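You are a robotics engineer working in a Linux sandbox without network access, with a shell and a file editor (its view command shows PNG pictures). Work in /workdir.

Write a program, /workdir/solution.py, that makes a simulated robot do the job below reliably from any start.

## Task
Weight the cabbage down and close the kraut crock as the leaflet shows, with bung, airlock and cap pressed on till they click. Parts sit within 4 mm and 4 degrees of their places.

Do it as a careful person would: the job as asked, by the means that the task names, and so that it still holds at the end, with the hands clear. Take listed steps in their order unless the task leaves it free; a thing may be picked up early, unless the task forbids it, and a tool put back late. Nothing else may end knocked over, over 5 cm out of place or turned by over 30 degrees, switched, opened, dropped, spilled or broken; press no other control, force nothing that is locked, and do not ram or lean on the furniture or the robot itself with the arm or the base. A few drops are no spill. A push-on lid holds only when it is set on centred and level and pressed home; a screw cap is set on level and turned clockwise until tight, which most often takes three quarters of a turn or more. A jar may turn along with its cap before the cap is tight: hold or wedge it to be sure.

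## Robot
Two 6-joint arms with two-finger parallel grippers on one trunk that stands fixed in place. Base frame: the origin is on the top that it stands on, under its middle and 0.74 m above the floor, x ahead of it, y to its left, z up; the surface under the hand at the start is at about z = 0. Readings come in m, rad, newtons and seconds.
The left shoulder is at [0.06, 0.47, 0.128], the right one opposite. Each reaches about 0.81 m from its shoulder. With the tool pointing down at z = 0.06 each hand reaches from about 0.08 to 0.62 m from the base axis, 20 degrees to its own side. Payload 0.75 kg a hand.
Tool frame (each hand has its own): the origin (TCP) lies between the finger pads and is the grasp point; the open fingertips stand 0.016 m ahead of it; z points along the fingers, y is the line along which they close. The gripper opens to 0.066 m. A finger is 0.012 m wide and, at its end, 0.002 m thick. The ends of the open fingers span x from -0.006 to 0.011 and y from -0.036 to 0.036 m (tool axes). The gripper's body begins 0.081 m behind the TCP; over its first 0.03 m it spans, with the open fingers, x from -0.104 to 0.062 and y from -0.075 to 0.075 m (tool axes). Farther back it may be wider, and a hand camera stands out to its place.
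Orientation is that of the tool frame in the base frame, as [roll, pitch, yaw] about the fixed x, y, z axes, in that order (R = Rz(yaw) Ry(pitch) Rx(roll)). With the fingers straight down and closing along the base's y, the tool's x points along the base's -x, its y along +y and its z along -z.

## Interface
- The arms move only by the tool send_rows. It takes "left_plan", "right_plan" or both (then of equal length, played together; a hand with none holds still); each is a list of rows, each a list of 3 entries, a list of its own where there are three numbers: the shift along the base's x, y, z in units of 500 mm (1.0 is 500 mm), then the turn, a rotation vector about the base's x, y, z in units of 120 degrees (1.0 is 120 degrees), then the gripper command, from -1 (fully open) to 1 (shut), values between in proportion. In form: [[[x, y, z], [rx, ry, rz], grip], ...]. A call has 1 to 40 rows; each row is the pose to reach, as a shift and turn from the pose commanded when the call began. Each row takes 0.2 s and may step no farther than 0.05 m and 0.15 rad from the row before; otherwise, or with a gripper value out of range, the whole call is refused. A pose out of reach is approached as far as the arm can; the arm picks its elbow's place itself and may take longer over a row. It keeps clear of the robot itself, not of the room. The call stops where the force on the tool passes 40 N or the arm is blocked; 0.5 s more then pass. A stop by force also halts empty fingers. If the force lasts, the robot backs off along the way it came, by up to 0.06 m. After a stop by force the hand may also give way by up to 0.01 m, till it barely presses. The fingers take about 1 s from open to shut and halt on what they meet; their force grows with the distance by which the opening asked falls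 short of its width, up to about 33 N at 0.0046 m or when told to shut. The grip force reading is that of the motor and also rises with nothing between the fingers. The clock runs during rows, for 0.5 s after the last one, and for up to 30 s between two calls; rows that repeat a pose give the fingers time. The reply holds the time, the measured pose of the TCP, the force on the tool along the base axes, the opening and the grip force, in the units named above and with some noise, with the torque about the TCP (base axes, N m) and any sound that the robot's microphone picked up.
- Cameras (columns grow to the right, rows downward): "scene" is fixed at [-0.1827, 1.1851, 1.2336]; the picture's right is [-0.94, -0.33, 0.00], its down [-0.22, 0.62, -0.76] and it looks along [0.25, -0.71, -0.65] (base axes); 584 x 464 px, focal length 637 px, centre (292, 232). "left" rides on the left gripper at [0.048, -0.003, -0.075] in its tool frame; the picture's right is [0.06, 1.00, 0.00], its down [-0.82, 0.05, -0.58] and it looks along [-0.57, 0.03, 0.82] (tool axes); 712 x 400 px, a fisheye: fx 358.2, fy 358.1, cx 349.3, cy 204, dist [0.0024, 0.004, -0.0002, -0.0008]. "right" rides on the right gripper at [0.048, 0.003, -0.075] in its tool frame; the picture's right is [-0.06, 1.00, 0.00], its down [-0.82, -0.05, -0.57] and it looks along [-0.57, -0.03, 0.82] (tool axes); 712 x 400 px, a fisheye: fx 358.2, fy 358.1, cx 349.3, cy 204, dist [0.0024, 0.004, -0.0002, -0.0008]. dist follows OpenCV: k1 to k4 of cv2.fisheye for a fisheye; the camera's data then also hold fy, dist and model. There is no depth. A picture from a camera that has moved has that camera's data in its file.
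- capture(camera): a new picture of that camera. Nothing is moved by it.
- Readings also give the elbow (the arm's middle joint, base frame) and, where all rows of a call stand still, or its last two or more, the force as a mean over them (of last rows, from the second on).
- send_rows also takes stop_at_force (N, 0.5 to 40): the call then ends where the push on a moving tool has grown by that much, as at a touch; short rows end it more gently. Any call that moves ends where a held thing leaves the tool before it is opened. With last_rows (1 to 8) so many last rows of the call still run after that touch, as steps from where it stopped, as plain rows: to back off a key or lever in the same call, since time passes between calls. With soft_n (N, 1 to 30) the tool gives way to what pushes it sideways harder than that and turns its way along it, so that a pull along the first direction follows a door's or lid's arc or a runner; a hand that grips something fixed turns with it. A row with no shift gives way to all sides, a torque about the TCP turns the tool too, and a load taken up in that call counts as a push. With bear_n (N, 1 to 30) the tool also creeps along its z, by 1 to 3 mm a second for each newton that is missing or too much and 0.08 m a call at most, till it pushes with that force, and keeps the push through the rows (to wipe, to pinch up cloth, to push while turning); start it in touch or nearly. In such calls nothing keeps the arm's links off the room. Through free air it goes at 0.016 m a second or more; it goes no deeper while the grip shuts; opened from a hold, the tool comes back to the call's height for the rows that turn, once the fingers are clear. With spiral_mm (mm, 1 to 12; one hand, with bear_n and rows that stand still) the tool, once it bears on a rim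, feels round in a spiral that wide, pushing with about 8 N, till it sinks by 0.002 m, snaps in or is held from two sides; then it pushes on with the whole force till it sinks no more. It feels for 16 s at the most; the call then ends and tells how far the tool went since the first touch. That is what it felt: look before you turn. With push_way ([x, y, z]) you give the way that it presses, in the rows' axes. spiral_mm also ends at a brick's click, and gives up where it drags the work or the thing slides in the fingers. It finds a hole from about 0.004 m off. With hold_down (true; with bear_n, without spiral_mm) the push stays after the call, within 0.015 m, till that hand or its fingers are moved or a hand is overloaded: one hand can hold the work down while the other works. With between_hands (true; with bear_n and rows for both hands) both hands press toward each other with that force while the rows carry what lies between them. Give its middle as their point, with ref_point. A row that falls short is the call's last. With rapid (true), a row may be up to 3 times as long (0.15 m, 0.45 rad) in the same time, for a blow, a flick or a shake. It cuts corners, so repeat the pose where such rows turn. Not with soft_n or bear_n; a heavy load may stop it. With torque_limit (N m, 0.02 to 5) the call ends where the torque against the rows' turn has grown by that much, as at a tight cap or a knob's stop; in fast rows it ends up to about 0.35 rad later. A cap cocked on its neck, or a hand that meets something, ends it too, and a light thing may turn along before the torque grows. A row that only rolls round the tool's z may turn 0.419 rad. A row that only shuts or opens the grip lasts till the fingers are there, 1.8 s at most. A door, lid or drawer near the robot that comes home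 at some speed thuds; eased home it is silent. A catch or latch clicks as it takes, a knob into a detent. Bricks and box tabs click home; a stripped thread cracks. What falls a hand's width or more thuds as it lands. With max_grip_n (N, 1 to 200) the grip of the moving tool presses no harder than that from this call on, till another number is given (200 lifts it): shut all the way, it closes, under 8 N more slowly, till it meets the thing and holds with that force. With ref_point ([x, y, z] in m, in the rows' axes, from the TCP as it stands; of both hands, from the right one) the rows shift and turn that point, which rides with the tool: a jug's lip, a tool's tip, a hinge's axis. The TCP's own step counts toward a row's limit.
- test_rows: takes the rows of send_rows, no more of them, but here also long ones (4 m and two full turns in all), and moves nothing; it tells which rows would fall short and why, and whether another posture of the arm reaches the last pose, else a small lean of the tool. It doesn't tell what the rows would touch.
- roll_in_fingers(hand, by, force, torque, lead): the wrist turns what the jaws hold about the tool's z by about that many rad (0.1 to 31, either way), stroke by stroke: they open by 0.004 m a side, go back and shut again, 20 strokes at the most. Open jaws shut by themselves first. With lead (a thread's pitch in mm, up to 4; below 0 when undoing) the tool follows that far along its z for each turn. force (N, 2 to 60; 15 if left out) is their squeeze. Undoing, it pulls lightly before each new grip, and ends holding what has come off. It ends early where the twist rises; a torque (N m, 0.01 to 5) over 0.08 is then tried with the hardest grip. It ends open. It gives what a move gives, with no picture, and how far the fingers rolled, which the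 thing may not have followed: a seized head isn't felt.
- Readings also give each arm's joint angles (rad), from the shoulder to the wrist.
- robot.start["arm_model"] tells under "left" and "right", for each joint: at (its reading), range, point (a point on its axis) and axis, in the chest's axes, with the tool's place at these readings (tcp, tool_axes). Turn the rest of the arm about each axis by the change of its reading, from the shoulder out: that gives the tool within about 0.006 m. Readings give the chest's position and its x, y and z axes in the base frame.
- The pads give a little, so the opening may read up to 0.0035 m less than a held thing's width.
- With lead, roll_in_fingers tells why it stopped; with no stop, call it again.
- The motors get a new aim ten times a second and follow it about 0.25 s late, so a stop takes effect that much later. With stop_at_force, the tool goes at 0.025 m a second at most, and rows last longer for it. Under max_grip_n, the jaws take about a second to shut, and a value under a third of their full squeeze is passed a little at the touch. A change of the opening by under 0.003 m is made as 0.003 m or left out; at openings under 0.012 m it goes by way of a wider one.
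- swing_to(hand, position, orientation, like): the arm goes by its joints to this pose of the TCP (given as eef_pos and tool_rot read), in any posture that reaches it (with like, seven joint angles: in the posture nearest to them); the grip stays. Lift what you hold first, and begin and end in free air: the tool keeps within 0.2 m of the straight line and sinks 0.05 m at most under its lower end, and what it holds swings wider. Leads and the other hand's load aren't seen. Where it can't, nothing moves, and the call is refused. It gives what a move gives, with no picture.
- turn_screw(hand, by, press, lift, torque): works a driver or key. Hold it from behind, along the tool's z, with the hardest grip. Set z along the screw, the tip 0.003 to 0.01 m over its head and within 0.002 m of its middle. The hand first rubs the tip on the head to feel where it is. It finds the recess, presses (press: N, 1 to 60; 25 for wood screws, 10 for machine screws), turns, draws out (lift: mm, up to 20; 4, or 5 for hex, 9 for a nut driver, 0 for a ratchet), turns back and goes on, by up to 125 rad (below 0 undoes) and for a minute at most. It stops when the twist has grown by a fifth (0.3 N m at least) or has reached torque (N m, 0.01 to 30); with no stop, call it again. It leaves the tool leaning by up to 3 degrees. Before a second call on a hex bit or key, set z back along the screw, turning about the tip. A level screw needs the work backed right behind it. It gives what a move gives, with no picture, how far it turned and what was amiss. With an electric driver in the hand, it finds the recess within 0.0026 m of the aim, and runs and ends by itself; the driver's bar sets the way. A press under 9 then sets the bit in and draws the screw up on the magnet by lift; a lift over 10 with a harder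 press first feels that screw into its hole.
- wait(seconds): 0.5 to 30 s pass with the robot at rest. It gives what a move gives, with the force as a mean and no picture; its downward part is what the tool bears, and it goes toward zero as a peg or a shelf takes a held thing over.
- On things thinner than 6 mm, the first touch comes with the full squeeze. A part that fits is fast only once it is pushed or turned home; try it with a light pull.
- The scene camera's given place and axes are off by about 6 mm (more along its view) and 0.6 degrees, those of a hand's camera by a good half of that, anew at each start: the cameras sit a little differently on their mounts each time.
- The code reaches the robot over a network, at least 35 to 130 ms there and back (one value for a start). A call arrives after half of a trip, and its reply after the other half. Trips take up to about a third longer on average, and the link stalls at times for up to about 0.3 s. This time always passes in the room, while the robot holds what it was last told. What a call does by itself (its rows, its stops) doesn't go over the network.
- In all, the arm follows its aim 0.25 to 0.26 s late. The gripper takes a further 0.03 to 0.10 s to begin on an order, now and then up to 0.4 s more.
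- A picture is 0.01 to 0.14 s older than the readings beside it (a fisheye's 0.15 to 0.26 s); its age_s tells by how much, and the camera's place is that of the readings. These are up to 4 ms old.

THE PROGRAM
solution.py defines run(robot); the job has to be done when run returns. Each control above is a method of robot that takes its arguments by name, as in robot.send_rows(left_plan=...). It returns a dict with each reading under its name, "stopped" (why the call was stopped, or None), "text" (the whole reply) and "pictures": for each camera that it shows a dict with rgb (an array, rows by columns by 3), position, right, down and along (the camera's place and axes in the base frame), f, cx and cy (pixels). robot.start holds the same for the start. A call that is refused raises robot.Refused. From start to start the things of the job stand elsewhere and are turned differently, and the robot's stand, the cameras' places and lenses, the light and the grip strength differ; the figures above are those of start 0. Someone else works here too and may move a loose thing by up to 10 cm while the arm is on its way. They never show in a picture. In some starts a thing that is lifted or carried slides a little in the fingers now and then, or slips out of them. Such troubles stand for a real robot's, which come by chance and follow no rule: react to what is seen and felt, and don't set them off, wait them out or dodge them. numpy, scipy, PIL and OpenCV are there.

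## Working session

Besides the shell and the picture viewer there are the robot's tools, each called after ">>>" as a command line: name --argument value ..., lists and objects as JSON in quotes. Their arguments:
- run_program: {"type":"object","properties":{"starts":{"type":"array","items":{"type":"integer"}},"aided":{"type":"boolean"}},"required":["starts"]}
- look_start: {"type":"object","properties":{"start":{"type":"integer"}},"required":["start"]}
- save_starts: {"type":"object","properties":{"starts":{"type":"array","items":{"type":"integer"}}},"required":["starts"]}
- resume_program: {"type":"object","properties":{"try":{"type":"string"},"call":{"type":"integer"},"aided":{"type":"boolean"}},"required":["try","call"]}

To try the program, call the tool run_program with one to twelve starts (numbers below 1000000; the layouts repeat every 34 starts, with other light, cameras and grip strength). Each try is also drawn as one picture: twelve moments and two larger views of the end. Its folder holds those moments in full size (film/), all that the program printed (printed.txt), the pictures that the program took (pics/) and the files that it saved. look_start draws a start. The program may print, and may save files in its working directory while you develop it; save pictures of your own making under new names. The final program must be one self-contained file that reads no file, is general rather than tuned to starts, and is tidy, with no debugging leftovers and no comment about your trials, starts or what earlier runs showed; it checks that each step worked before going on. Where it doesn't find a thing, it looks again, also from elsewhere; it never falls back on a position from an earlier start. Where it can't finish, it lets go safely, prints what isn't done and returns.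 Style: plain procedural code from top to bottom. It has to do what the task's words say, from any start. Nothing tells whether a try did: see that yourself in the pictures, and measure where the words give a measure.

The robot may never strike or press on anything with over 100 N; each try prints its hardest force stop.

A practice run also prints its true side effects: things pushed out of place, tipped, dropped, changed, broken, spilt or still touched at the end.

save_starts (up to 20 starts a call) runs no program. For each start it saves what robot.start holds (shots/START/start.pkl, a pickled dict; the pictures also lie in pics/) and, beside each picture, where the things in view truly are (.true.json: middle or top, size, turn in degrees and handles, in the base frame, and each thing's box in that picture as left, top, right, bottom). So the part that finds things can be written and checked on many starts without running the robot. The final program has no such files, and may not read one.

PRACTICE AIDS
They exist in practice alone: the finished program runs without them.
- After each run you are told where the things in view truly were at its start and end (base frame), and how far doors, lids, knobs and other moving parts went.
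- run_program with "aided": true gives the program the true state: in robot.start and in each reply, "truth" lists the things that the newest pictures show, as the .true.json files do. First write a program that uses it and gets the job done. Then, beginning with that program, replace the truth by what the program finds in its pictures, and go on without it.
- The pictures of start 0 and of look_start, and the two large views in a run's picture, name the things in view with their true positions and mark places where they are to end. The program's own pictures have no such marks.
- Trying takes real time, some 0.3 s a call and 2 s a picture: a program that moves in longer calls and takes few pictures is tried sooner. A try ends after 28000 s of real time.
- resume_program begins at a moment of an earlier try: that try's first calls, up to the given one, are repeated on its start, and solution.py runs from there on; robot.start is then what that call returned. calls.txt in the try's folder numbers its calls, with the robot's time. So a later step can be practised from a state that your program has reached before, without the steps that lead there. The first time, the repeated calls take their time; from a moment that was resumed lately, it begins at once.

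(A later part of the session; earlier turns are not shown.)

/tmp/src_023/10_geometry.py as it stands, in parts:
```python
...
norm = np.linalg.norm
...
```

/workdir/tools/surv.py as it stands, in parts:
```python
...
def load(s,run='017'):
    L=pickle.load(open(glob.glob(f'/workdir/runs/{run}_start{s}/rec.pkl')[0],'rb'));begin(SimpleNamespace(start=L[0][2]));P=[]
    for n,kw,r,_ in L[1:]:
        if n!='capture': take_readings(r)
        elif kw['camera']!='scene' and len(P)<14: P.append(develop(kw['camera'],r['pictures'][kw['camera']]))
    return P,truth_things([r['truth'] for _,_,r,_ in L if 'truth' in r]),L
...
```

View /workdir/view/m.jpg

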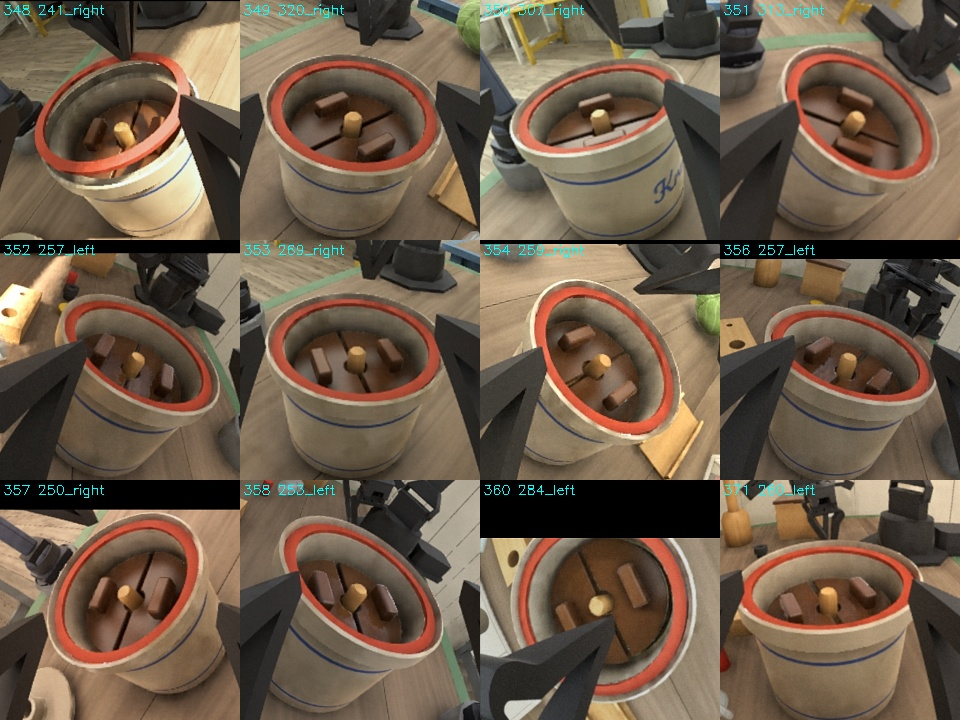

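>>> run_program --starts '[361,362,363,364,365,366,367,368,369,370,372,373]' --aided false

```text
start 361: the program ran to its end; ended at 917 s after 426 calls; force stops 0; side effects: none; picture: runs/032_start361/film.png
truly, at the start (base frame, m): kraut crock middle [0.227, -0.059, 0.066], turned 168.0 degrees; wooden follower middle [0.217, 0.187, 0.022], turned 145.0 degrees; half weight middle [0.304, 0.353, 0.017], turned -158.0 degrees; half weight middle [0.511, 0.33, 0.017], turned -83.0 degrees; rubber gasket middle [0.428, 0.114, 0.018], turned -94.0 degrees; crock lid middle [0.207, -0.277, 0.019], turned -139.0 degrees; red float middle [0.341, -0.206, 0.017], turned -87.0 degrees; rubber bung middle [0.372, -0.251, 0.014], turned -97.0 degrees; airlock middle [0.395, -0.032, 0.018], turned -155.0 degrees; airlock cap middle [0.368, -0.34, 0.007], turned -171.0 degrees; ring rest middle [0.428, 0.114, 0.008], turned -94.0 degrees; pickling salt box middle [0.3, -0.55, 0.055], turned -98.0 degrees; kraut tamper middle [0.48, -0.52, 0.127], turned -90.0 degrees; leaflet middle [0.647, -0.011, 0.133], turned -87.0 degrees; drying block middle [0.405, -0.165, 0.015], turned -90.0 degrees
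truly, at the end (base frame, m): kraut crock middle [0.227, -0.059, 0.066], turned 168.0 degrees; rubber gasket middle [0.227, -0.059, 0.124], turned -154.0 degrees; crock lid middle [0.227, -0.06, 0.138], turned 32.0 degrees; red float middle [0.227, -0.059, 0.207], turned -151.0 degrees; rubber bung middle [0.227, -0.06, 0.156], turned 133.0 degrees; airlock middle [0.227, -0.06, 0.189], turned -61.0 degrees; airlock cap middle [0.227, -0.06, 0.227], turned -109.0 degrees; cabbage middle [0.3, 0.565, 0.068], turned -70.0 degrees; pickling salt box middle [0.3, -0.55, 0.055], turned -98.0 degrees; kraut tamper middle [0.48, -0.52, 0.127], turned -90.0 degrees; cabbage middle [0.5, 0.545, 0.068], turned 50.0 degrees

start 362: the program ran to its end; ended at 980 s after 423 calls; force stops 0; side effects: none; picture: runs/032_start362/film.png
truly, at the start (base frame, m): kraut crock middle [0.27, -0.056, 0.066], turned -85.0 degrees; wooden follower middle [0.145, 0.171, 0.022], turned 157.0 degrees; half weight middle [0.209, 0.364, 0.017], turned 179.0 degrees; half weight middle [0.374, 0.319, 0.017], turned 176.0 degrees; rubber gasket middle [0.387, 0.159, 0.018], turned -99.0 degrees; crock lid middle [0.139, -0.286, 0.019], turned -103.0 degrees; red float middle [0.115, -0.133, 0.017], turned 165.0 degrees; rubber bung middle [0.413, -0.08, 0.014], turned -75.0 degrees; airlock middle [0.468, -0.406, 0.018], turned -171.0 degrees; airlock cap middle [0.357, -0.346, 0.007], turned -130.0 degrees; kraut tamper middle [0.48, -0.57, 0.127], turned -90.0 degrees; pickling salt box middle [0.3, -0.6, 0.055], turned -98.0 degrees; ring rest middle [0.387, 0.159, 0.008], turned -99.0 degrees; drying block middle [0.405, -0.215, 0.015], turned -90.0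 degrees; leaflet middle [0.64, -0.027, 0.133], turned -85.0 degrees
truly, at the end (base frame, m): kraut crock middle [0.27, -0.056, 0.066], turned -85.0 degrees; rubber gasket middle [0.271, -0.056, 0.124], turned -143.0 degrees; crock lid middle [0.27, -0.056, 0.138], turned 100.0 degrees; red float middle [0.269, -0.057, 0.207], turned -136.0 degrees; rubber bung middle [0.27, -0.056, 0.156], turned 161.0 degrees; airlock middle [0.27, -0.056, 0.189], turned -61.0 degrees; airlock cap middle [0.27, -0.056, 0.227], turned 93.0 degrees; cabbage middle [0.3, 0.515, 0.068], turned -70.0 degrees; pickling salt box middle [0.3, -0.6, 0.055], turned -98.0 degrees; kraut tamper middle [0.48, -0.57, 0.127], turned -90.0 degrees; cabbage middle [0.5, 0.495, 0.068], turned 50.0 degrees

start 363: the program ran to its end; ended at 897 s after 416 calls; force stops 0; side effects: none; picture: runs/032_start363/film.png
truly, at the start (base frame, m): kraut crock middle [0.272, -0.004, 0.066], turned -90.0 degrees; wooden follower middle [0.222, 0.159, 0.022], turned -81.0 degrees; half weight middle [0.176, 0.298, 0.017], turned -29.0 degrees; half weight middle [0.508, 0.333, 0.017], turned 179.0 degrees; rubber gasket middle [0.428, 0.2, 0.018], turned -103.0 degrees; crock lid middle [0.258, -0.188, 0.019], turned 77.0 degrees; red float middle [0.416, -0.037, 0.017], turned 0.0 degrees; rubber bung middle [0.378, -0.394, 0.014], turned -69.0 degrees; airlock middle [0.22, -0.349, 0.018], turned 121.0 degrees; airlock cap middle [0.465, -0.318, 0.007], turned -38.0 degrees; drying block middle [0.405, -0.165, 0.015], turned -90.0 degrees; ring rest middle [0.428, 0.2, 0.008], turned -103.0 degrees; leaflet middle [0.65, 0.007, 0.133], turned -93.0 degrees; cabbage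 middle [0.3, 0.565, 0.068], turned -70.0 degrees
truly, at the end (base frame, m): kraut crock middle [0.272, -0.004, 0.066], turned -90.0 degrees; rubber gasket middle [0.271, -0.005, 0.124], turned -162.0 degrees; crock lid middle [0.272, -0.005, 0.138], turned -33.0 degrees; red float middle [0.272, -0.005, 0.207], turned -19.0 degrees; rubber bung middle [0.272, -0.005, 0.156], turned 86.0 degrees; airlock middle [0.272, -0.005, 0.189], turned -45.0 degrees; airlock cap middle [0.272, -0.005, 0.227], turned -124.0 degrees; cabbage middle [0.3, 0.565, 0.068], turned -70.0 degrees; pickling salt box middle [0.3, -0.55, 0.055], turned -98.0 degrees; kraut tamper middle [0.48, -0.52, 0.127], turned -90.0 degrees; cabbage middle [0.5, 0.545, 0.068], turned 50.0 degrees

start 364: the program ran to its end; ended at 959 s after 427 calls; force stops 0; side effects: none; picture: runs/032_start364/film.png
truly, at the start (base frame, m): kraut crock middle [0.198, -0.035, 0.066], turned -94.0 degrees; wooden follower middle [0.15, 0.154, 0.022], turned 161.0 degrees; half weight middle [0.252, 0.364, 0.017], turned -27.0 degrees; half weight middle [0.425, 0.376, 0.017], turned 175.0 degrees; rubber gasket middle [0.409, 0.11, 0.018], turned -69.0 degrees; crock lid middle [0.191, -0.284, 0.019], turned 126.0 degrees; red float middle [0.486, -0.286, 0.017], turned -157.0 degrees; rubber bung middle [0.373, -0.252, 0.014], turned -98.0 degrees; airlock middle [0.48, -0.229, 0.018], turned -94.0 degrees; airlock cap middle [0.358, -0.358, 0.007], turned 34.0 degrees; ring rest middle [0.409, 0.11, 0.008], turned -69.0 degrees; pickling salt box middle [0.3, -0.55, 0.055], turned -98.0 degrees; kraut tamper middle [0.48, -0.52, 0.127], turned -90.0 degrees; leaflet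 middle [0.627, -0.011, 0.133], turned -91.0 degrees; drying block middle [0.405, -0.165, 0.015], turned -90.0 degrees
truly, at the end (base frame, m): kraut crock middle [0.198, -0.035, 0.066], turned -94.0 degrees; rubber gasket middle [0.198, -0.034, 0.124], turned -158.0 degrees; crock lid middle [0.198, -0.034, 0.138], turned 48.0 degrees; red float middle [0.196, -0.034, 0.207], turned -162.0 degrees; rubber bung middle [0.198, -0.034, 0.156], turned 149.0 degrees; airlock middle [0.198, -0.034, 0.189], turned -60.0 degrees; airlock cap middle [0.198, -0.034, 0.227], turned -137.0 degrees; cabbage middle [0.3, 0.565, 0.068], turned -70.0 degrees; pickling salt box middle [0.3, -0.55, 0.055], turned -98.0 degrees; kraut tamper middle [0.48, -0.52, 0.127], turned -90.0 degrees; cabbage middle [0.5, 0.545, 0.068], turned 50.0 degrees

start 365: the program ran to its end; ended at 1126 s after 486 calls; force stops 0; side effects: none; picture: runs/032_start365/film.png
truly, at the start (base frame, m): kraut crock middle [0.243, 0.002, 0.066], turned -81.0 degrees; wooden follower middle [0.102, 0.206, 0.022], turned -45.0 degrees; half weight middle [0.263, 0.411, 0.017], turned 7.0 degrees; half weight middle [0.546, 0.302, 0.017], turned 8.0 degrees; rubber gasket middle [0.431, 0.115, 0.018], turned -99.0 degrees; crock lid middle [0.121, -0.265, 0.019], turned 100.0 degrees; red float middle [0.493, -0.141, 0.017], turned -19.0 degrees; rubber bung middle [0.357, -0.284, 0.014], turned -171.0 degrees; airlock middle [0.424, -0.377, 0.018], turned -174.0 degrees; airlock cap middle [0.452, -0.309, 0.007], turned -81.0 degrees; ring rest middle [0.431, 0.115, 0.008], turned -99.0 degrees; pickling salt box middle [0.3, -0.55, 0.055], turned -98.0 degrees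; kraut tamper middle [0.48, -0.52, 0.127], turned -90.0 degrees; leaflet middle [0.637, 0.007, 0.133], turned -93.0 degrees; drying block middle [0.405, -0.165, 0.015], turned -90.0 degrees
truly, at the end (base frame, m): kraut crock middle [0.172, -0.005, 0.066], turned -84.0 degrees; rubber gasket middle [0.173, -0.007, 0.124], turned 172.0 degrees; crock lid middle [0.172, -0.005, 0.138], turned -51.0 degrees; red float middle [0.172, -0.006, 0.207], turned 96.0 degrees; rubber bung middle [0.172, -0.005, 0.156], turned 78.0 degrees; airlock middle [0.172, -0.005, 0.189], turned -44.0 degrees; airlock cap middle [0.172, -0.005, 0.227], turned -143.0 degrees; cabbage middle [0.3, 0.565, 0.068], turned -70.0 degrees; pickling salt box middle [0.3, -0.55, 0.055], turned -98.0 degrees; kraut tamper middle [0.48, -0.52, 0.127], turned -90.0 degrees; cabbage middle [0.5, 0.545, 0.068], turned 50.0 degrees
Looking round: the crock is not where it was.

start 366: the program ran to its end; ended at 980 s after 457 calls; force stops 0; side effects: none; picture: runs/032_start366/film.png
truly, at the start (base frame, m): kraut crock middle [0.249, -0.095, 0.066], turned -84.0 degrees; wooden follower middle [0.211, 0.092, 0.022], turned -95.0 degrees; half weight middle [0.231, 0.25, 0.017], turned 101.0 degrees; half weight middle [0.561, 0.162, 0.017], turned -81.0 degrees; rubber gasket middle [0.42, 0.055, 0.018], turned -90.0 degrees; crock lid middle [0.132, -0.297, 0.019], turned -168.0 degrees; red float middle [0.266, -0.345, 0.017], turned 112.0 degrees; rubber bung middle [0.327, -0.42, 0.014], turned 59.0 degrees; airlock middle [0.462, -0.334, 0.018], turned 89.0 degrees; airlock cap middle [0.432, -0.506, 0.007], turned 152.0 degrees; kraut tamper middle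 [0.48, -0.62, 0.127], turned -90.0 degrees; pickling salt box middle [0.3, -0.65, 0.055], turned -98.0 degrees; ring rest middle [0.42, 0.055, 0.008], turned -90.0 degrees; drying block middle [0.405, -0.265, 0.015], turned -90.0 degrees; leaflet middle [0.637, -0.134, 0.133], turned -95.0 degrees
truly, at the end (base frame, m): kraut crock middle [0.249, -0.095, 0.066], turned -84.0 degrees; rubber gasket middle [0.249, -0.094, 0.124], turned -121.0 degrees; crock lid middle [0.249, -0.095, 0.138], turned 24.0 degrees; red float middle [0.248, -0.094, 0.207], turned 40.0 degrees; rubber bung middle [0.249, -0.095, 0.156], turned -47.0 degrees; airlock middle [0.249, -0.095, 0.189], turned -58.0 degrees; airlock cap middle [0.249, -0.095, 0.227], turned 165.0 degrees; cabbage middle [0.3, 0.465, 0.068], turned -70.0 degrees; pickling salt box middle [0.3, -0.65, 0.055], turned -98.0 degrees; cabbage middle [0.5, 0.445, 0.068], turned 50.0 degrees; kraut tamper middle [0.48, -0.62, 0.127], turned -90.0 degrees; drying block middle [0.405, -0.265, 0.015], turned -90.0 degrees

start 367: the program ran to its end; ended at 1248 s after 512 calls; force stops 0; side effects: none; picture: runs/032_start367/film.png
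truly, at the start (base frame, m): kraut crock middle [0.28, -0.05, 0.066], turned -90.0 degrees; wooden follower middle [0.234, 0.137, 0.022], turned -99.0 degrees; half weight middle [0.415, 0.275, 0.017], turned -77.0 degrees; half weight middle [0.219, 0.282, 0.017], turned 142.0 degrees; rubber gasket middle [0.42, 0.105, 0.018], turned -90.0 degrees; crock lid middle [0.211, -0.243, 0.019], turned -12.0 degrees; red float middle [0.363, -0.334, 0.017], turned -119.0 degrees; rubber bung middle [0.316, -0.433, 0.014], turned -24.0 degrees; airlock middle [0.447, -0.306, 0.018], turned 40.0 degrees; airlock cap middle [0.218, -0.391, 0.007], turned -39.0 degrees; kraut tamper middle [0.48, -0.57, 0.127], turned -90.0 degrees; pickling salt box middle [0.3, -0.6, 0.055], turned -98.0 degrees; ring rest middle [0.42, 0.105, 0.008], turned -90.0 degrees; drying block middle [0.404, -0.221, 0.015], turned -88.0 degrees; leaflet middle [0.623, -0.064, 0.133], turned -93.0 degrees
truly, at the end (base frame, m): kraut crock middle [0.212, -0.051, 0.066], turned -90.0 degrees; rubber gasket middle [0.212, -0.05, 0.124], turned -150.0 degrees; crock lid middle [0.212, -0.051, 0.138], turned -24.0 degrees; red float middle [0.212, -0.052, 0.207], turned -171.0 degrees; rubber bung middle [0.212, -0.051, 0.156], turned -132.0 degrees; airlock middle [0.212, -0.051, 0.189], turned -59.0 degrees; airlock cap middle [0.212, -0.051, 0.227], turned -160.0 degrees; cabbage middle [0.3, 0.515, 0.068], turned -70.0 degrees; pickling salt box middle [0.3, -0.6, 0.055], turned -98.0 degrees; kraut tamper middle [0.48, -0.57, 0.127], turned -90.0 degrees; cabbage middle [0.5, 0.495, 0.068], turned 50.0 degrees
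Looking round: the crock is not where it was.

start 368: the program ran to its end; ended at 908 s after 425 calls; force stops 0; side effects: none; picture: runs/032_start368/film.png
truly, at the start (base frame, m): kraut crock middle [0.28, 0.1, 0.066], turned -90.0 degrees; wooden follower middle [0.117, 0.165, 0.022], turned -102.0 degrees; half weight middle [0.336, 0.425, 0.017], turned 26.0 degrees; half weight middle [0.497, 0.458, 0.017], turned -92.0 degrees; rubber gasket middle [0.415, 0.272, 0.018], turned -80.0 degrees; crock lid middle [0.165, -0.154, 0.019], turned -103.0 degrees; red float middle [0.341, -0.176, 0.017], turned 76.0 degrees; rubber bung middle [0.34, -0.253, 0.014], turned 137.0 degrees; airlock middle [0.377, -0.088, 0.018], turned -21.0 degrees; airlock cap middle [0.267, -0.028, 0.007], turned -173.0 degrees; drying block middle [0.434, -0.027, 0.015], turned -112.0 degrees; ring rest middle [0.415, 0.272, 0.008], turned -80.0 degrees; cabbage middle [0.5, 0.645, 0.068], turned 50.0 degrees; cabbage middle [0.3, 0.665, 0.068], turned -70.0 degrees; leaflet middle [0.638, 0.093, 0.133], turned -95.0 degrees; kraut tamper middle [0.48, -0.42, 0.127], turned -90.0 degrees
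truly, at the end (base frame, m): kraut crock middle [0.28, 0.1, 0.066], turned -90.0 degrees; crock lid middle [0.28, 0.1, 0.138], turned 168.0 degrees; red float middle [0.279, 0.1, 0.207], turned 33.0 degrees; rubber bung middle [0.28, 0.1, 0.156], turned -117.0 degrees; airlock middle [0.28, 0.1, 0.189], turned -150.0 degrees; airlock cap middle [0.28, 0.1, 0.227], turned 51.0 degrees; pickling salt box middle [0.3, -0.45, 0.055], turned -98.0 degrees; kraut tamper middle [0.48, -0.42, 0.127], turned -90.0 degrees; cabbage middle [0.3, 0.665, 0.068], turned -70.0 degrees; cabbage middle [0.5, 0.645, 0.068], turned 50.0 degrees; ring rest middle [0.415, 0.273, 0.008], turned -80.0 degrees

start 369: the program ran to its end; ended at 1053 s after 490 calls; force stops 0; side effects: none; picture: runs/032_start369/film.png
truly, at the start (base frame, m): kraut crock middle [0.27, -0.051, 0.066], turned 180.0 degrees; wooden follower middle [0.224, 0.224, 0.022], turned -108.0 degrees; half weight middle [0.379, 0.356, 0.017], turned 31.0 degrees; half weight middle [0.202, 0.39, 0.017], turned 41.0 degrees; rubber gasket middle [0.41, 0.142, 0.018], turned -78.0 degrees; crock lid middle [0.166, -0.256, 0.019], turned -105.0 degrees; red float middle [0.38, -0.419, 0.017], turned -177.0 degrees; rubber bung middle [0.371, -0.324, 0.014], turned -114.0 degrees; airlock middle [0.298, -0.411, 0.018], turned 47.0 degrees; airlock cap middle [0.447, -0.033, 0.007], turned -157.0 degrees; ring rest middle [0.41, 0.142, 0.008], turned -78.0 degrees; drying block middle [0.357, -0.238, 0.015], turned -73.0 degrees; leaflet middle [0.629, -0.072, 0.133], turned -92.0 degrees
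truly, at the end (base frame, m): kraut crock middle [0.27, -0.051, 0.066], turned 180.0 degrees; rubber gasket middle [0.271, -0.052, 0.124], turned -32.0 degrees; crock lid middle [0.27, -0.051, 0.138], turned 76.0 degrees; red float middle [0.269, -0.052, 0.207], turned 21.0 degrees; rubber bung middle [0.27, -0.051, 0.156], turned 116.0 degrees; airlock middle [0.27, -0.051, 0.189], turned -150.0 degrees; airlock cap middle [0.27, -0.051, 0.227], turned -122.0 degrees; cabbage middle [0.3, 0.565, 0.068], turned -70.0 degrees; pickling salt box middle [0.3, -0.55, 0.055], turned -98.0 degrees; kraut tamper middle [0.48, -0.52, 0.127], turned -90.0 degrees; cabbage middle [0.5, 0.545, 0.068], turned 50.0 degrees; drying block middle [0.357, -0.238, 0.015], turned -73.0 degrees
Placing the gasket: the left arm was stopped: stopped in row 9 (left hand): the held thing left the tool; the commanded pose is now the measured one.

start 370: the program ran to its end; ended at 1103 s after 476 calls; force stops 0; side effects: none; picture: runs/032_start370/film.png
truly, at the start (base frame, m): kraut crock middle [0.272, -0.01, 0.066], turned -89.0 degrees; wooden follower middle [0.26, 0.172, 0.022], turned -81.0 degrees; half weight middle [0.301, 0.292, 0.017], turned 171.0 degrees; half weight middle [0.456, 0.338, 0.017], turned 159.0 degrees; rubber gasket middle [0.42, 0.155, 0.018], turned -90.0 degrees; crock lid middle [0.133, -0.184, 0.019], turned 5.0 degrees; red float middle [0.417, -0.073, 0.017], turned 11.0 degrees; rubber bung middle [0.483, -0.152, 0.014], turned -82.0 degrees; airlock middle [0.379, -0.39, 0.018], turned 10.0 degrees; airlock cap middle [0.132, -0.316, 0.007], turned 45.0 degrees; ring rest middle [0.42, 0.155, 0.008], turned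 -90.0 degrees; drying block middle [0.396, -0.192, 0.015], turned -75.0 degrees; leaflet middle [0.644, 0.002, 0.133], turned -96.0 degrees; pickling salt box middle [0.3, -0.55, 0.055], turned -98.0 degrees
truly, at the end (base frame, m): kraut crock middle [0.272, -0.01, 0.066], turned -89.0 degrees; rubber gasket middle [0.273, -0.009, 0.124], turned -136.0 degrees; crock lid middle [0.273, -0.01, 0.138], turned -111.0 degrees; red float middle [0.274, -0.01, 0.207], turned -26.0 degrees; rubber bung middle [0.273, -0.01, 0.156], turned -77.0 degrees; airlock middle [0.273, -0.01, 0.189], turned -75.0 degrees; airlock cap middle [0.273, -0.01, 0.227], turned -90.0 degrees; cabbage middle [0.3, 0.565, 0.068], turned -70.0 degrees; pickling salt box middle [0.3, -0.55, 0.055], turned -98.0 degrees; kraut tamper middle [0.48, -0.52, 0.127], turned -90.0 degrees; cabbage middle [0.5, 0.545, 0.068], turned 50.0 degrees

start 372: the program ran to its end; ended at 1178 s after 511 calls; force stops 0; side effects: none; picture: runs/032_start372/film.png
truly, at the start (base frame, m): kraut crock middle [0.28, 0.0, 0.066], turned -90.0 degrees; wooden follower middle [0.25, 0.181, 0.022], turned -15.0 degrees; half weight middle [0.254, 0.346, 0.017], turned 58.0 degrees; half weight middle [0.422, 0.36, 0.017], turned -31.0 degrees; rubber gasket middle [0.42, 0.155, 0.018], turned -90.0 degrees; crock lid middle [0.207, -0.28, 0.019], turned -6.0 degrees; red float middle [0.408, -0.38, 0.017], turned 149.0 degrees; rubber bung middle [0.43, 0.007, 0.014], turned 44.0 degrees; airlock middle [0.398, -0.294, 0.018], turned 128.0 degrees; airlock cap middle [0.323, -0.132, 0.007], turned 152.0 degrees; leaflet middle [0.634, -0.096, 0.133], turned -96.0 degrees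; ring rest middle [0.42, 0.155, 0.008], turned -90.0 degrees; drying block middle [0.405, -0.165, 0.015], turned -90.0 degrees; kraut tamper middle [0.48, -0.52, 0.127], turned -90.0 degrees; pickling salt box middle [0.3, -0.55, 0.055], turned -98.0 degrees
truly, at the end (base frame, m): kraut crock middle [0.28, 0.0, 0.066], turned -90.0 degrees; rubber gasket middle [0.28, 0.0, 0.124], turned -120.0 degrees; crock lid middle [0.28, 0.0, 0.138], turned 128.0 degrees; red float middle [0.279, -0.002, 0.207], turned 88.0 degrees; rubber bung middle [0.28, 0.0, 0.156], turned 164.0 degrees; airlock middle [0.28, 0.0, 0.189], turned -61.0 degrees; airlock cap middle [0.28, 0.0, 0.227], turned 122.0 degrees; cabbage middle [0.3, 0.565, 0.068], turned -70.0 degrees; pickling salt box middle [0.3, -0.55, 0.055], turned -98.0 degrees; kraut tamper middle [0.48, -0.52, 0.127], turned -90.0 degrees; cabbage middle [0.5, 0.545, 0.068], turned 50.0 degrees
Placing the bung: the bung can't be set down as it is held.
Placing the float: the float is not where it was.

start 373: the program ran to its end; ended at 1090 s after 451 calls; force stops 0; side effects: none; picture: runs/032_start373/film.png
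truly, at the start (base frame, m): kraut crock middle [0.175, -0.146, 0.066], turned -176.0 degrees; wooden follower middle [0.171, 0.044, 0.022], turned -179.0 degrees; half weight middle [0.263, 0.189, 0.017], turned -87.0 degrees; half weight middle [0.395, 0.158, 0.017], turned -5.0 degrees; rubber gasket middle [0.428, 0.013, 0.018], turned -84.0 degrees; crock lid middle [0.232, -0.413, 0.019], turned -111.0 degrees; red float middle [0.439, -0.472, 0.017], turned -142.0 degrees; rubber bung middle [0.305, -0.013, 0.014], turned 43.0 degrees; airlock middle [0.513, -0.361, 0.018], turned -138.0 degrees; airlock cap middle [0.396, -0.561, 0.007], turned -111.0 degrees; kraut tamper middle [0.48, -0.67, 0.127], turned -90.0 degrees; drying block middle [0.429, -0.313, 0.015], turned -66.0 degrees; ring rest middle [0.428, 0.013, 0.008], turned -84.0 degrees; pickling salt box middle [0.3, -0.7, 0.055], turned -98.0 degrees; leaflet middle [0.643, -0.074, 0.133], turned -97.0 degrees; cabbage middle [0.3, 0.415, 0.068], turned -70.0 degrees
truly, at the end (base frame, m): kraut crock middle [0.175, -0.146, 0.066], turned -176.0 degrees; rubber gasket middle [0.175, -0.147, 0.124], turned 94.0 degrees; crock lid middle [0.175, -0.146, 0.138], turned 150.0 degrees; red float middle [0.176, -0.147, 0.207], turned 58.0 degrees; rubber bung middle [0.175, -0.146, 0.156], turned -94.0 degrees; airlock middle [0.175, -0.146, 0.189], turned -60.0 degrees; airlock cap middle [0.175, -0.146, 0.227], turned 80.0 degrees; cabbage middle [0.3, 0.415, 0.068], turned -70.0 degrees; cabbage middle [0.5, 0.395, 0.068], turned 50.0 degrees; pickling salt box middle [0.3, -0.7, 0.055], turned -98.0 degrees; kraut tamper middle [0.48, -0.67, 0.127], turned -90.0 degrees; drying block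 middle [0.429, -0.313, 0.015], turned -66.0 degrees
Placing the follower: the right arm was stopped: stopped in row 5 (right hand): the held thing left the tool; the commanded pose is now the measured one.
```

```bash
cd /workdir && cmp solution.py old/clean_031.py && echo same && python tools/inside.py 032 "0.227,-0.059;0.27,-0.056;0.272,-0.004;0.198,-0.035;0.172,-0.005;0.249,-0.095;0.212,-0.051;0.28,0.1;0.27,-0.051;0.272,-0.01;0.28,0.0;0.175,-0.146"; ls -la view/m.jpg
```

```text
same
-rw-r--r-- 1 agent agent 239471 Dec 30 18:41 view/m.jpg
```

View /workdir/view/m.jpg

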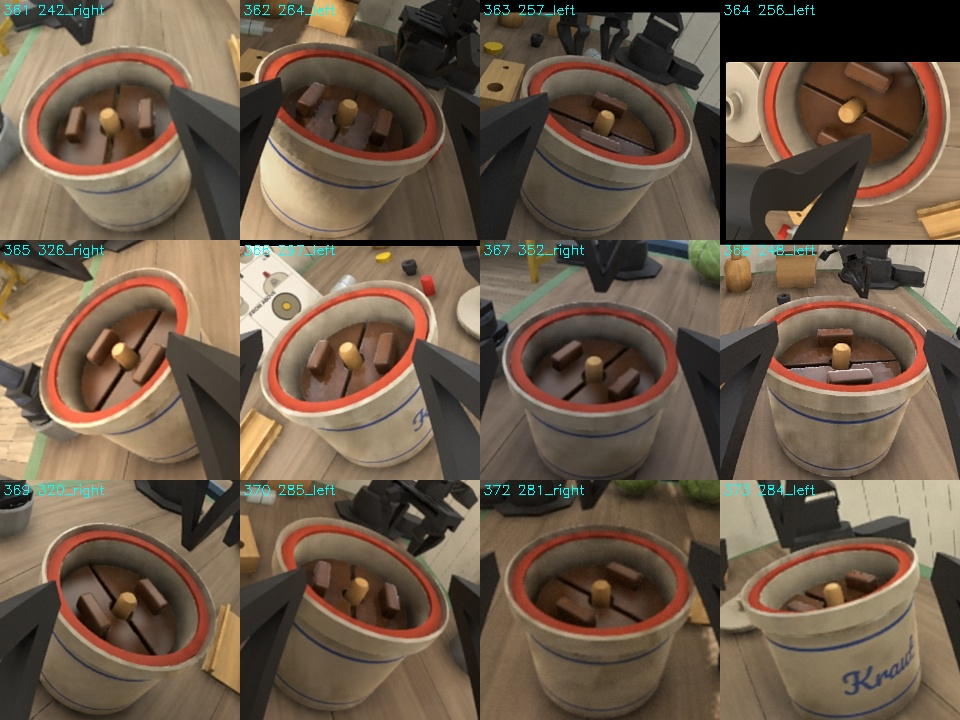

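```bash
cd /workdir && cat tools/inside.py; ls runs/032; d=$(ls -d runs/032/*373* | head -1); echo $d; cat $d/printed.txt; ls $d/pics | grep png | wc -l; ls $d/pics | grep png | tr '\n' ' '
```

```text
"""inside.py RUN x,y;x,y...  -> montage of the best view into each crock after both weights are in"""
import sys,glob,json,cv2,numpy as np
run=sys.argv[1];xy=[tuple(map(float,p.split(','))) for p in sys.argv[2].split(';')]
tiles=[]
for d,(x,y) in zip(sorted(glob.glob(f'/workdir/runs/{run}_start*'),key=lambda s:int(s.split('start')[1])),xy):
    best=(-1,None)
    for f in sorted(glob.glob(d+'/pics/*.json')):
        if 'scene' in f: continue
        c=json.load(open(f));P=np.array(c['position']);R=np.array([c['right'],c['down'],c['along']])
        def proj(p):
            q=(p-P)@R.T;r=np.hypot(q[:,0],q[:,1]);return q[:,:2]*(np.arctan2(r,q[:,2])/r)[:,None]*c['f']+(c['cx'],c['cy'])
        v=P-(x,y,.095);el=np.degrees(np.arcsin(v[2]/np.linalg.norm(v)))
        if el<20 or np.linalg.norm(v)>.45: continue
        a=np.linspace(0,6.28,40);pts=np.vstack([np.c_[x+r*np.cos(a),y+r*np.sin(a),0*a+.095] for r in(.02,.03,.04)])
        u=proj(pts).astype(int)
        if u.min()<0 or u[:,0].max()>711 or u[:,1].max()>399: continue
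        im=cv2.imread(f[:-5]+'.png');px=im[u[:,1],u[:,0]].astype(float)+5
        s=np.mean((px[:,2]/px[:,1]>1.3)&(px[:,2]<135)&(px[:,2]/px[:,0]>1.6))
        def red(z):
            w=np.clip(proj(np.c_[x+.068*np.cos(a),y+.068*np.sin(a),0*a+z]).astype(int),0,(711,399));g=cv2.dilate(((im[...,2]>1.7*im[...,1].astype(float))&(im[...,2]>110)).astype(np.uint8),np.ones((13,13)));return g[w[:,1],w[:,0]].mean()
        s=(s>.2)*(min(s,.5)+2*red(.124)+int(f.split('/')[-1][:3])*2e-3)
        if s>best[0]:
            m=proj(np.array([[x,y,.1]]))[0];h=.11*c['f']/np.linalg.norm(v)
            M=np.array([[120/h,0,120-m[0]*120/h],[0,120/h,120-m[1]*120/h]]);best=(s,cv2.warpAffine(im,M,(240,240),flags=cv2.INTER_CUBIC),f)
    t=best[1];cv2.putText(t,d.split('start')[1]+' '+best[2].split('/')[-1][:-5],(3,14),0,.45,(255,255,0),1);tiles.append(t)
while len(tiles)%4: tiles.append(tiles[0]*0)
cv2.imwrite('/workdir/view/m.jpg',np.vstack([np.hstack(tiles[i:i+4]) for i in range(0,len(tiles),4)]))

0ls: cannot access 'runs/032': No such file or directory
ls: cannot access 'runs/032/*373*': No such file or directory
cat: /printed.txt: No such file or directory
ls: cannot access '/pics': No such file or directory
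ls: cannot access '/pics': No such file or directory
```

```bash
cd /workdir && python -m py_compile solution.py && echo compiled; wc -l solution.py; grep -nE "open\(|pickle|truth|imwrite|\.save\(|import " solution.py
```

```text
compiled
1854 solution.py
1:from functools import cache
2:from types import SimpleNamespace
4:import cv2
5:import numpy as np
6:from scipy.linalg import block_diag
7:from scipy.spatial import ConvexHull
8:from scipy.spatial.transform import Rotation
```

```bash
cd /workdir && d=runs/032_start373; cat $d/printed.txt; python - <<'E'
import glob,json,cv2,numpy as np
d='/workdir/runs/032_start373';x,y=.175,-.146
c_=[]
for f in sorted(glob.glob(d+'/pics/*.json')):
    if 'scene' in f: continue
    c=json.load(open(f));P=np.array(c['position']);R=np.array([c['right'],c['down'],c['along']])
    v=P-(x,y,.095);el=np.degrees(np.arcsin(v[2]/np.linalg.norm(v)))
    q=(np.array([x,y,.1])-P)@R.T;r=np.hypot(*q[:2]);m=q[:2]*np.arctan2(r,q[2])/r*c['f']+(c['cx'],c['cy'])
    if el<35 or np.linalg.norm(v)>.45 or not(40<m[0]<670 and 20<m[1]<380): continue
    h=.11*c['f']/np.linalg.norm(v);im=cv2.imread(f[:-5]+'.png')
    t=cv2.warpAffine(im,np.array([[120/h,0,120-m[0]*120/h],[0,120/h,120-m[1]*120/h]]),(240,240),flags=cv2.INTER_CUBIC)
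    cv2.putText(t,f.split('/')[-1][:-5],(3,14),0,.45,(255,255,0),1);c_.append((int(f.split('/')[-1][:3]),t))
t=[t for n,t in c_ if n<300][-20:]
while len(t)%5:t.append(t[0]*0)
cv2.imwrite('/workdir/view/m373.jpg',np.vstack([np.hstack(t[i:i+5]) for i in range(0,len(t),5)]))
E
```

```text
Placing the follower: the right arm was stopped: stopped in row 5 (right hand): the held thing left the tool; the commanded pose is now the measured one.
```

View /workdir/view/m373.jpg

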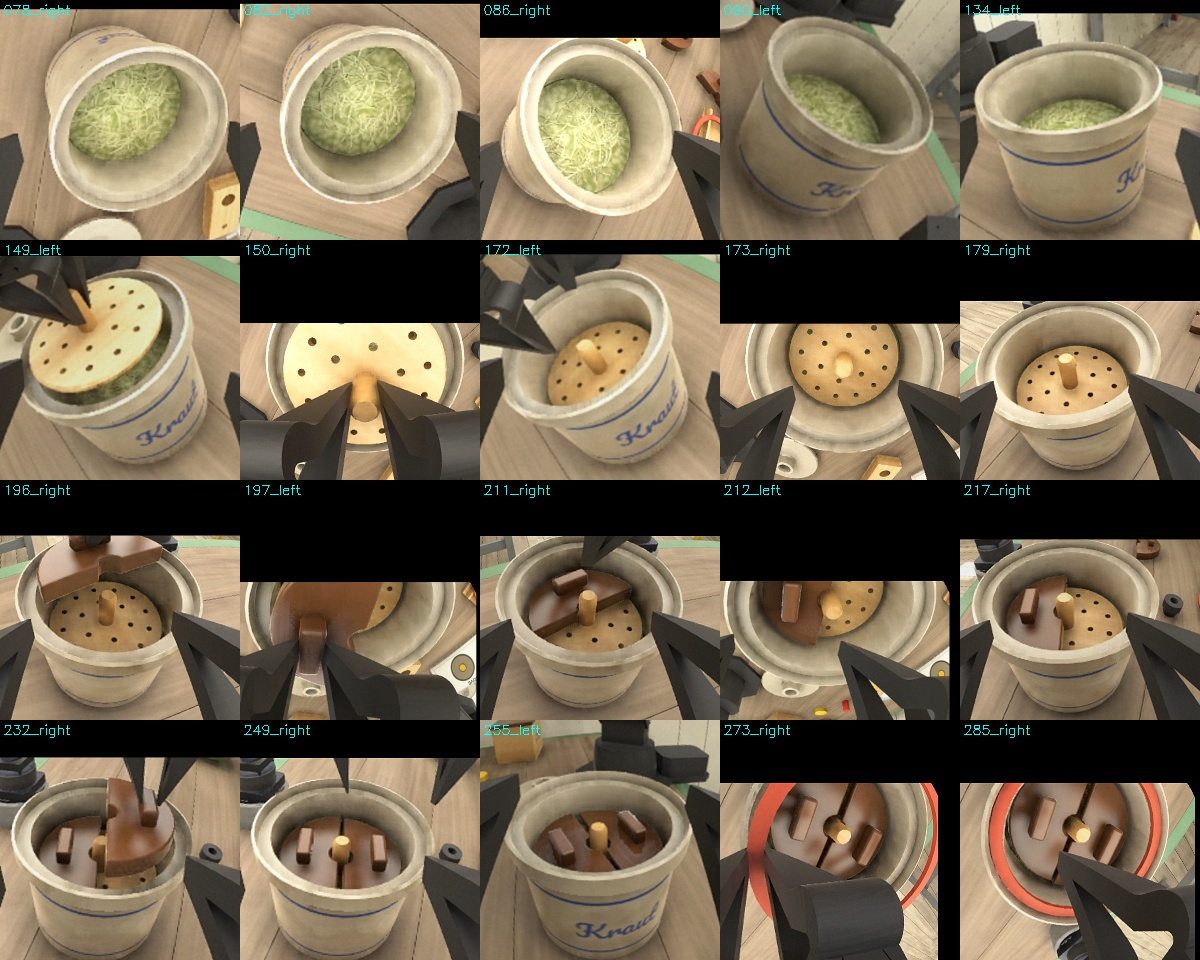

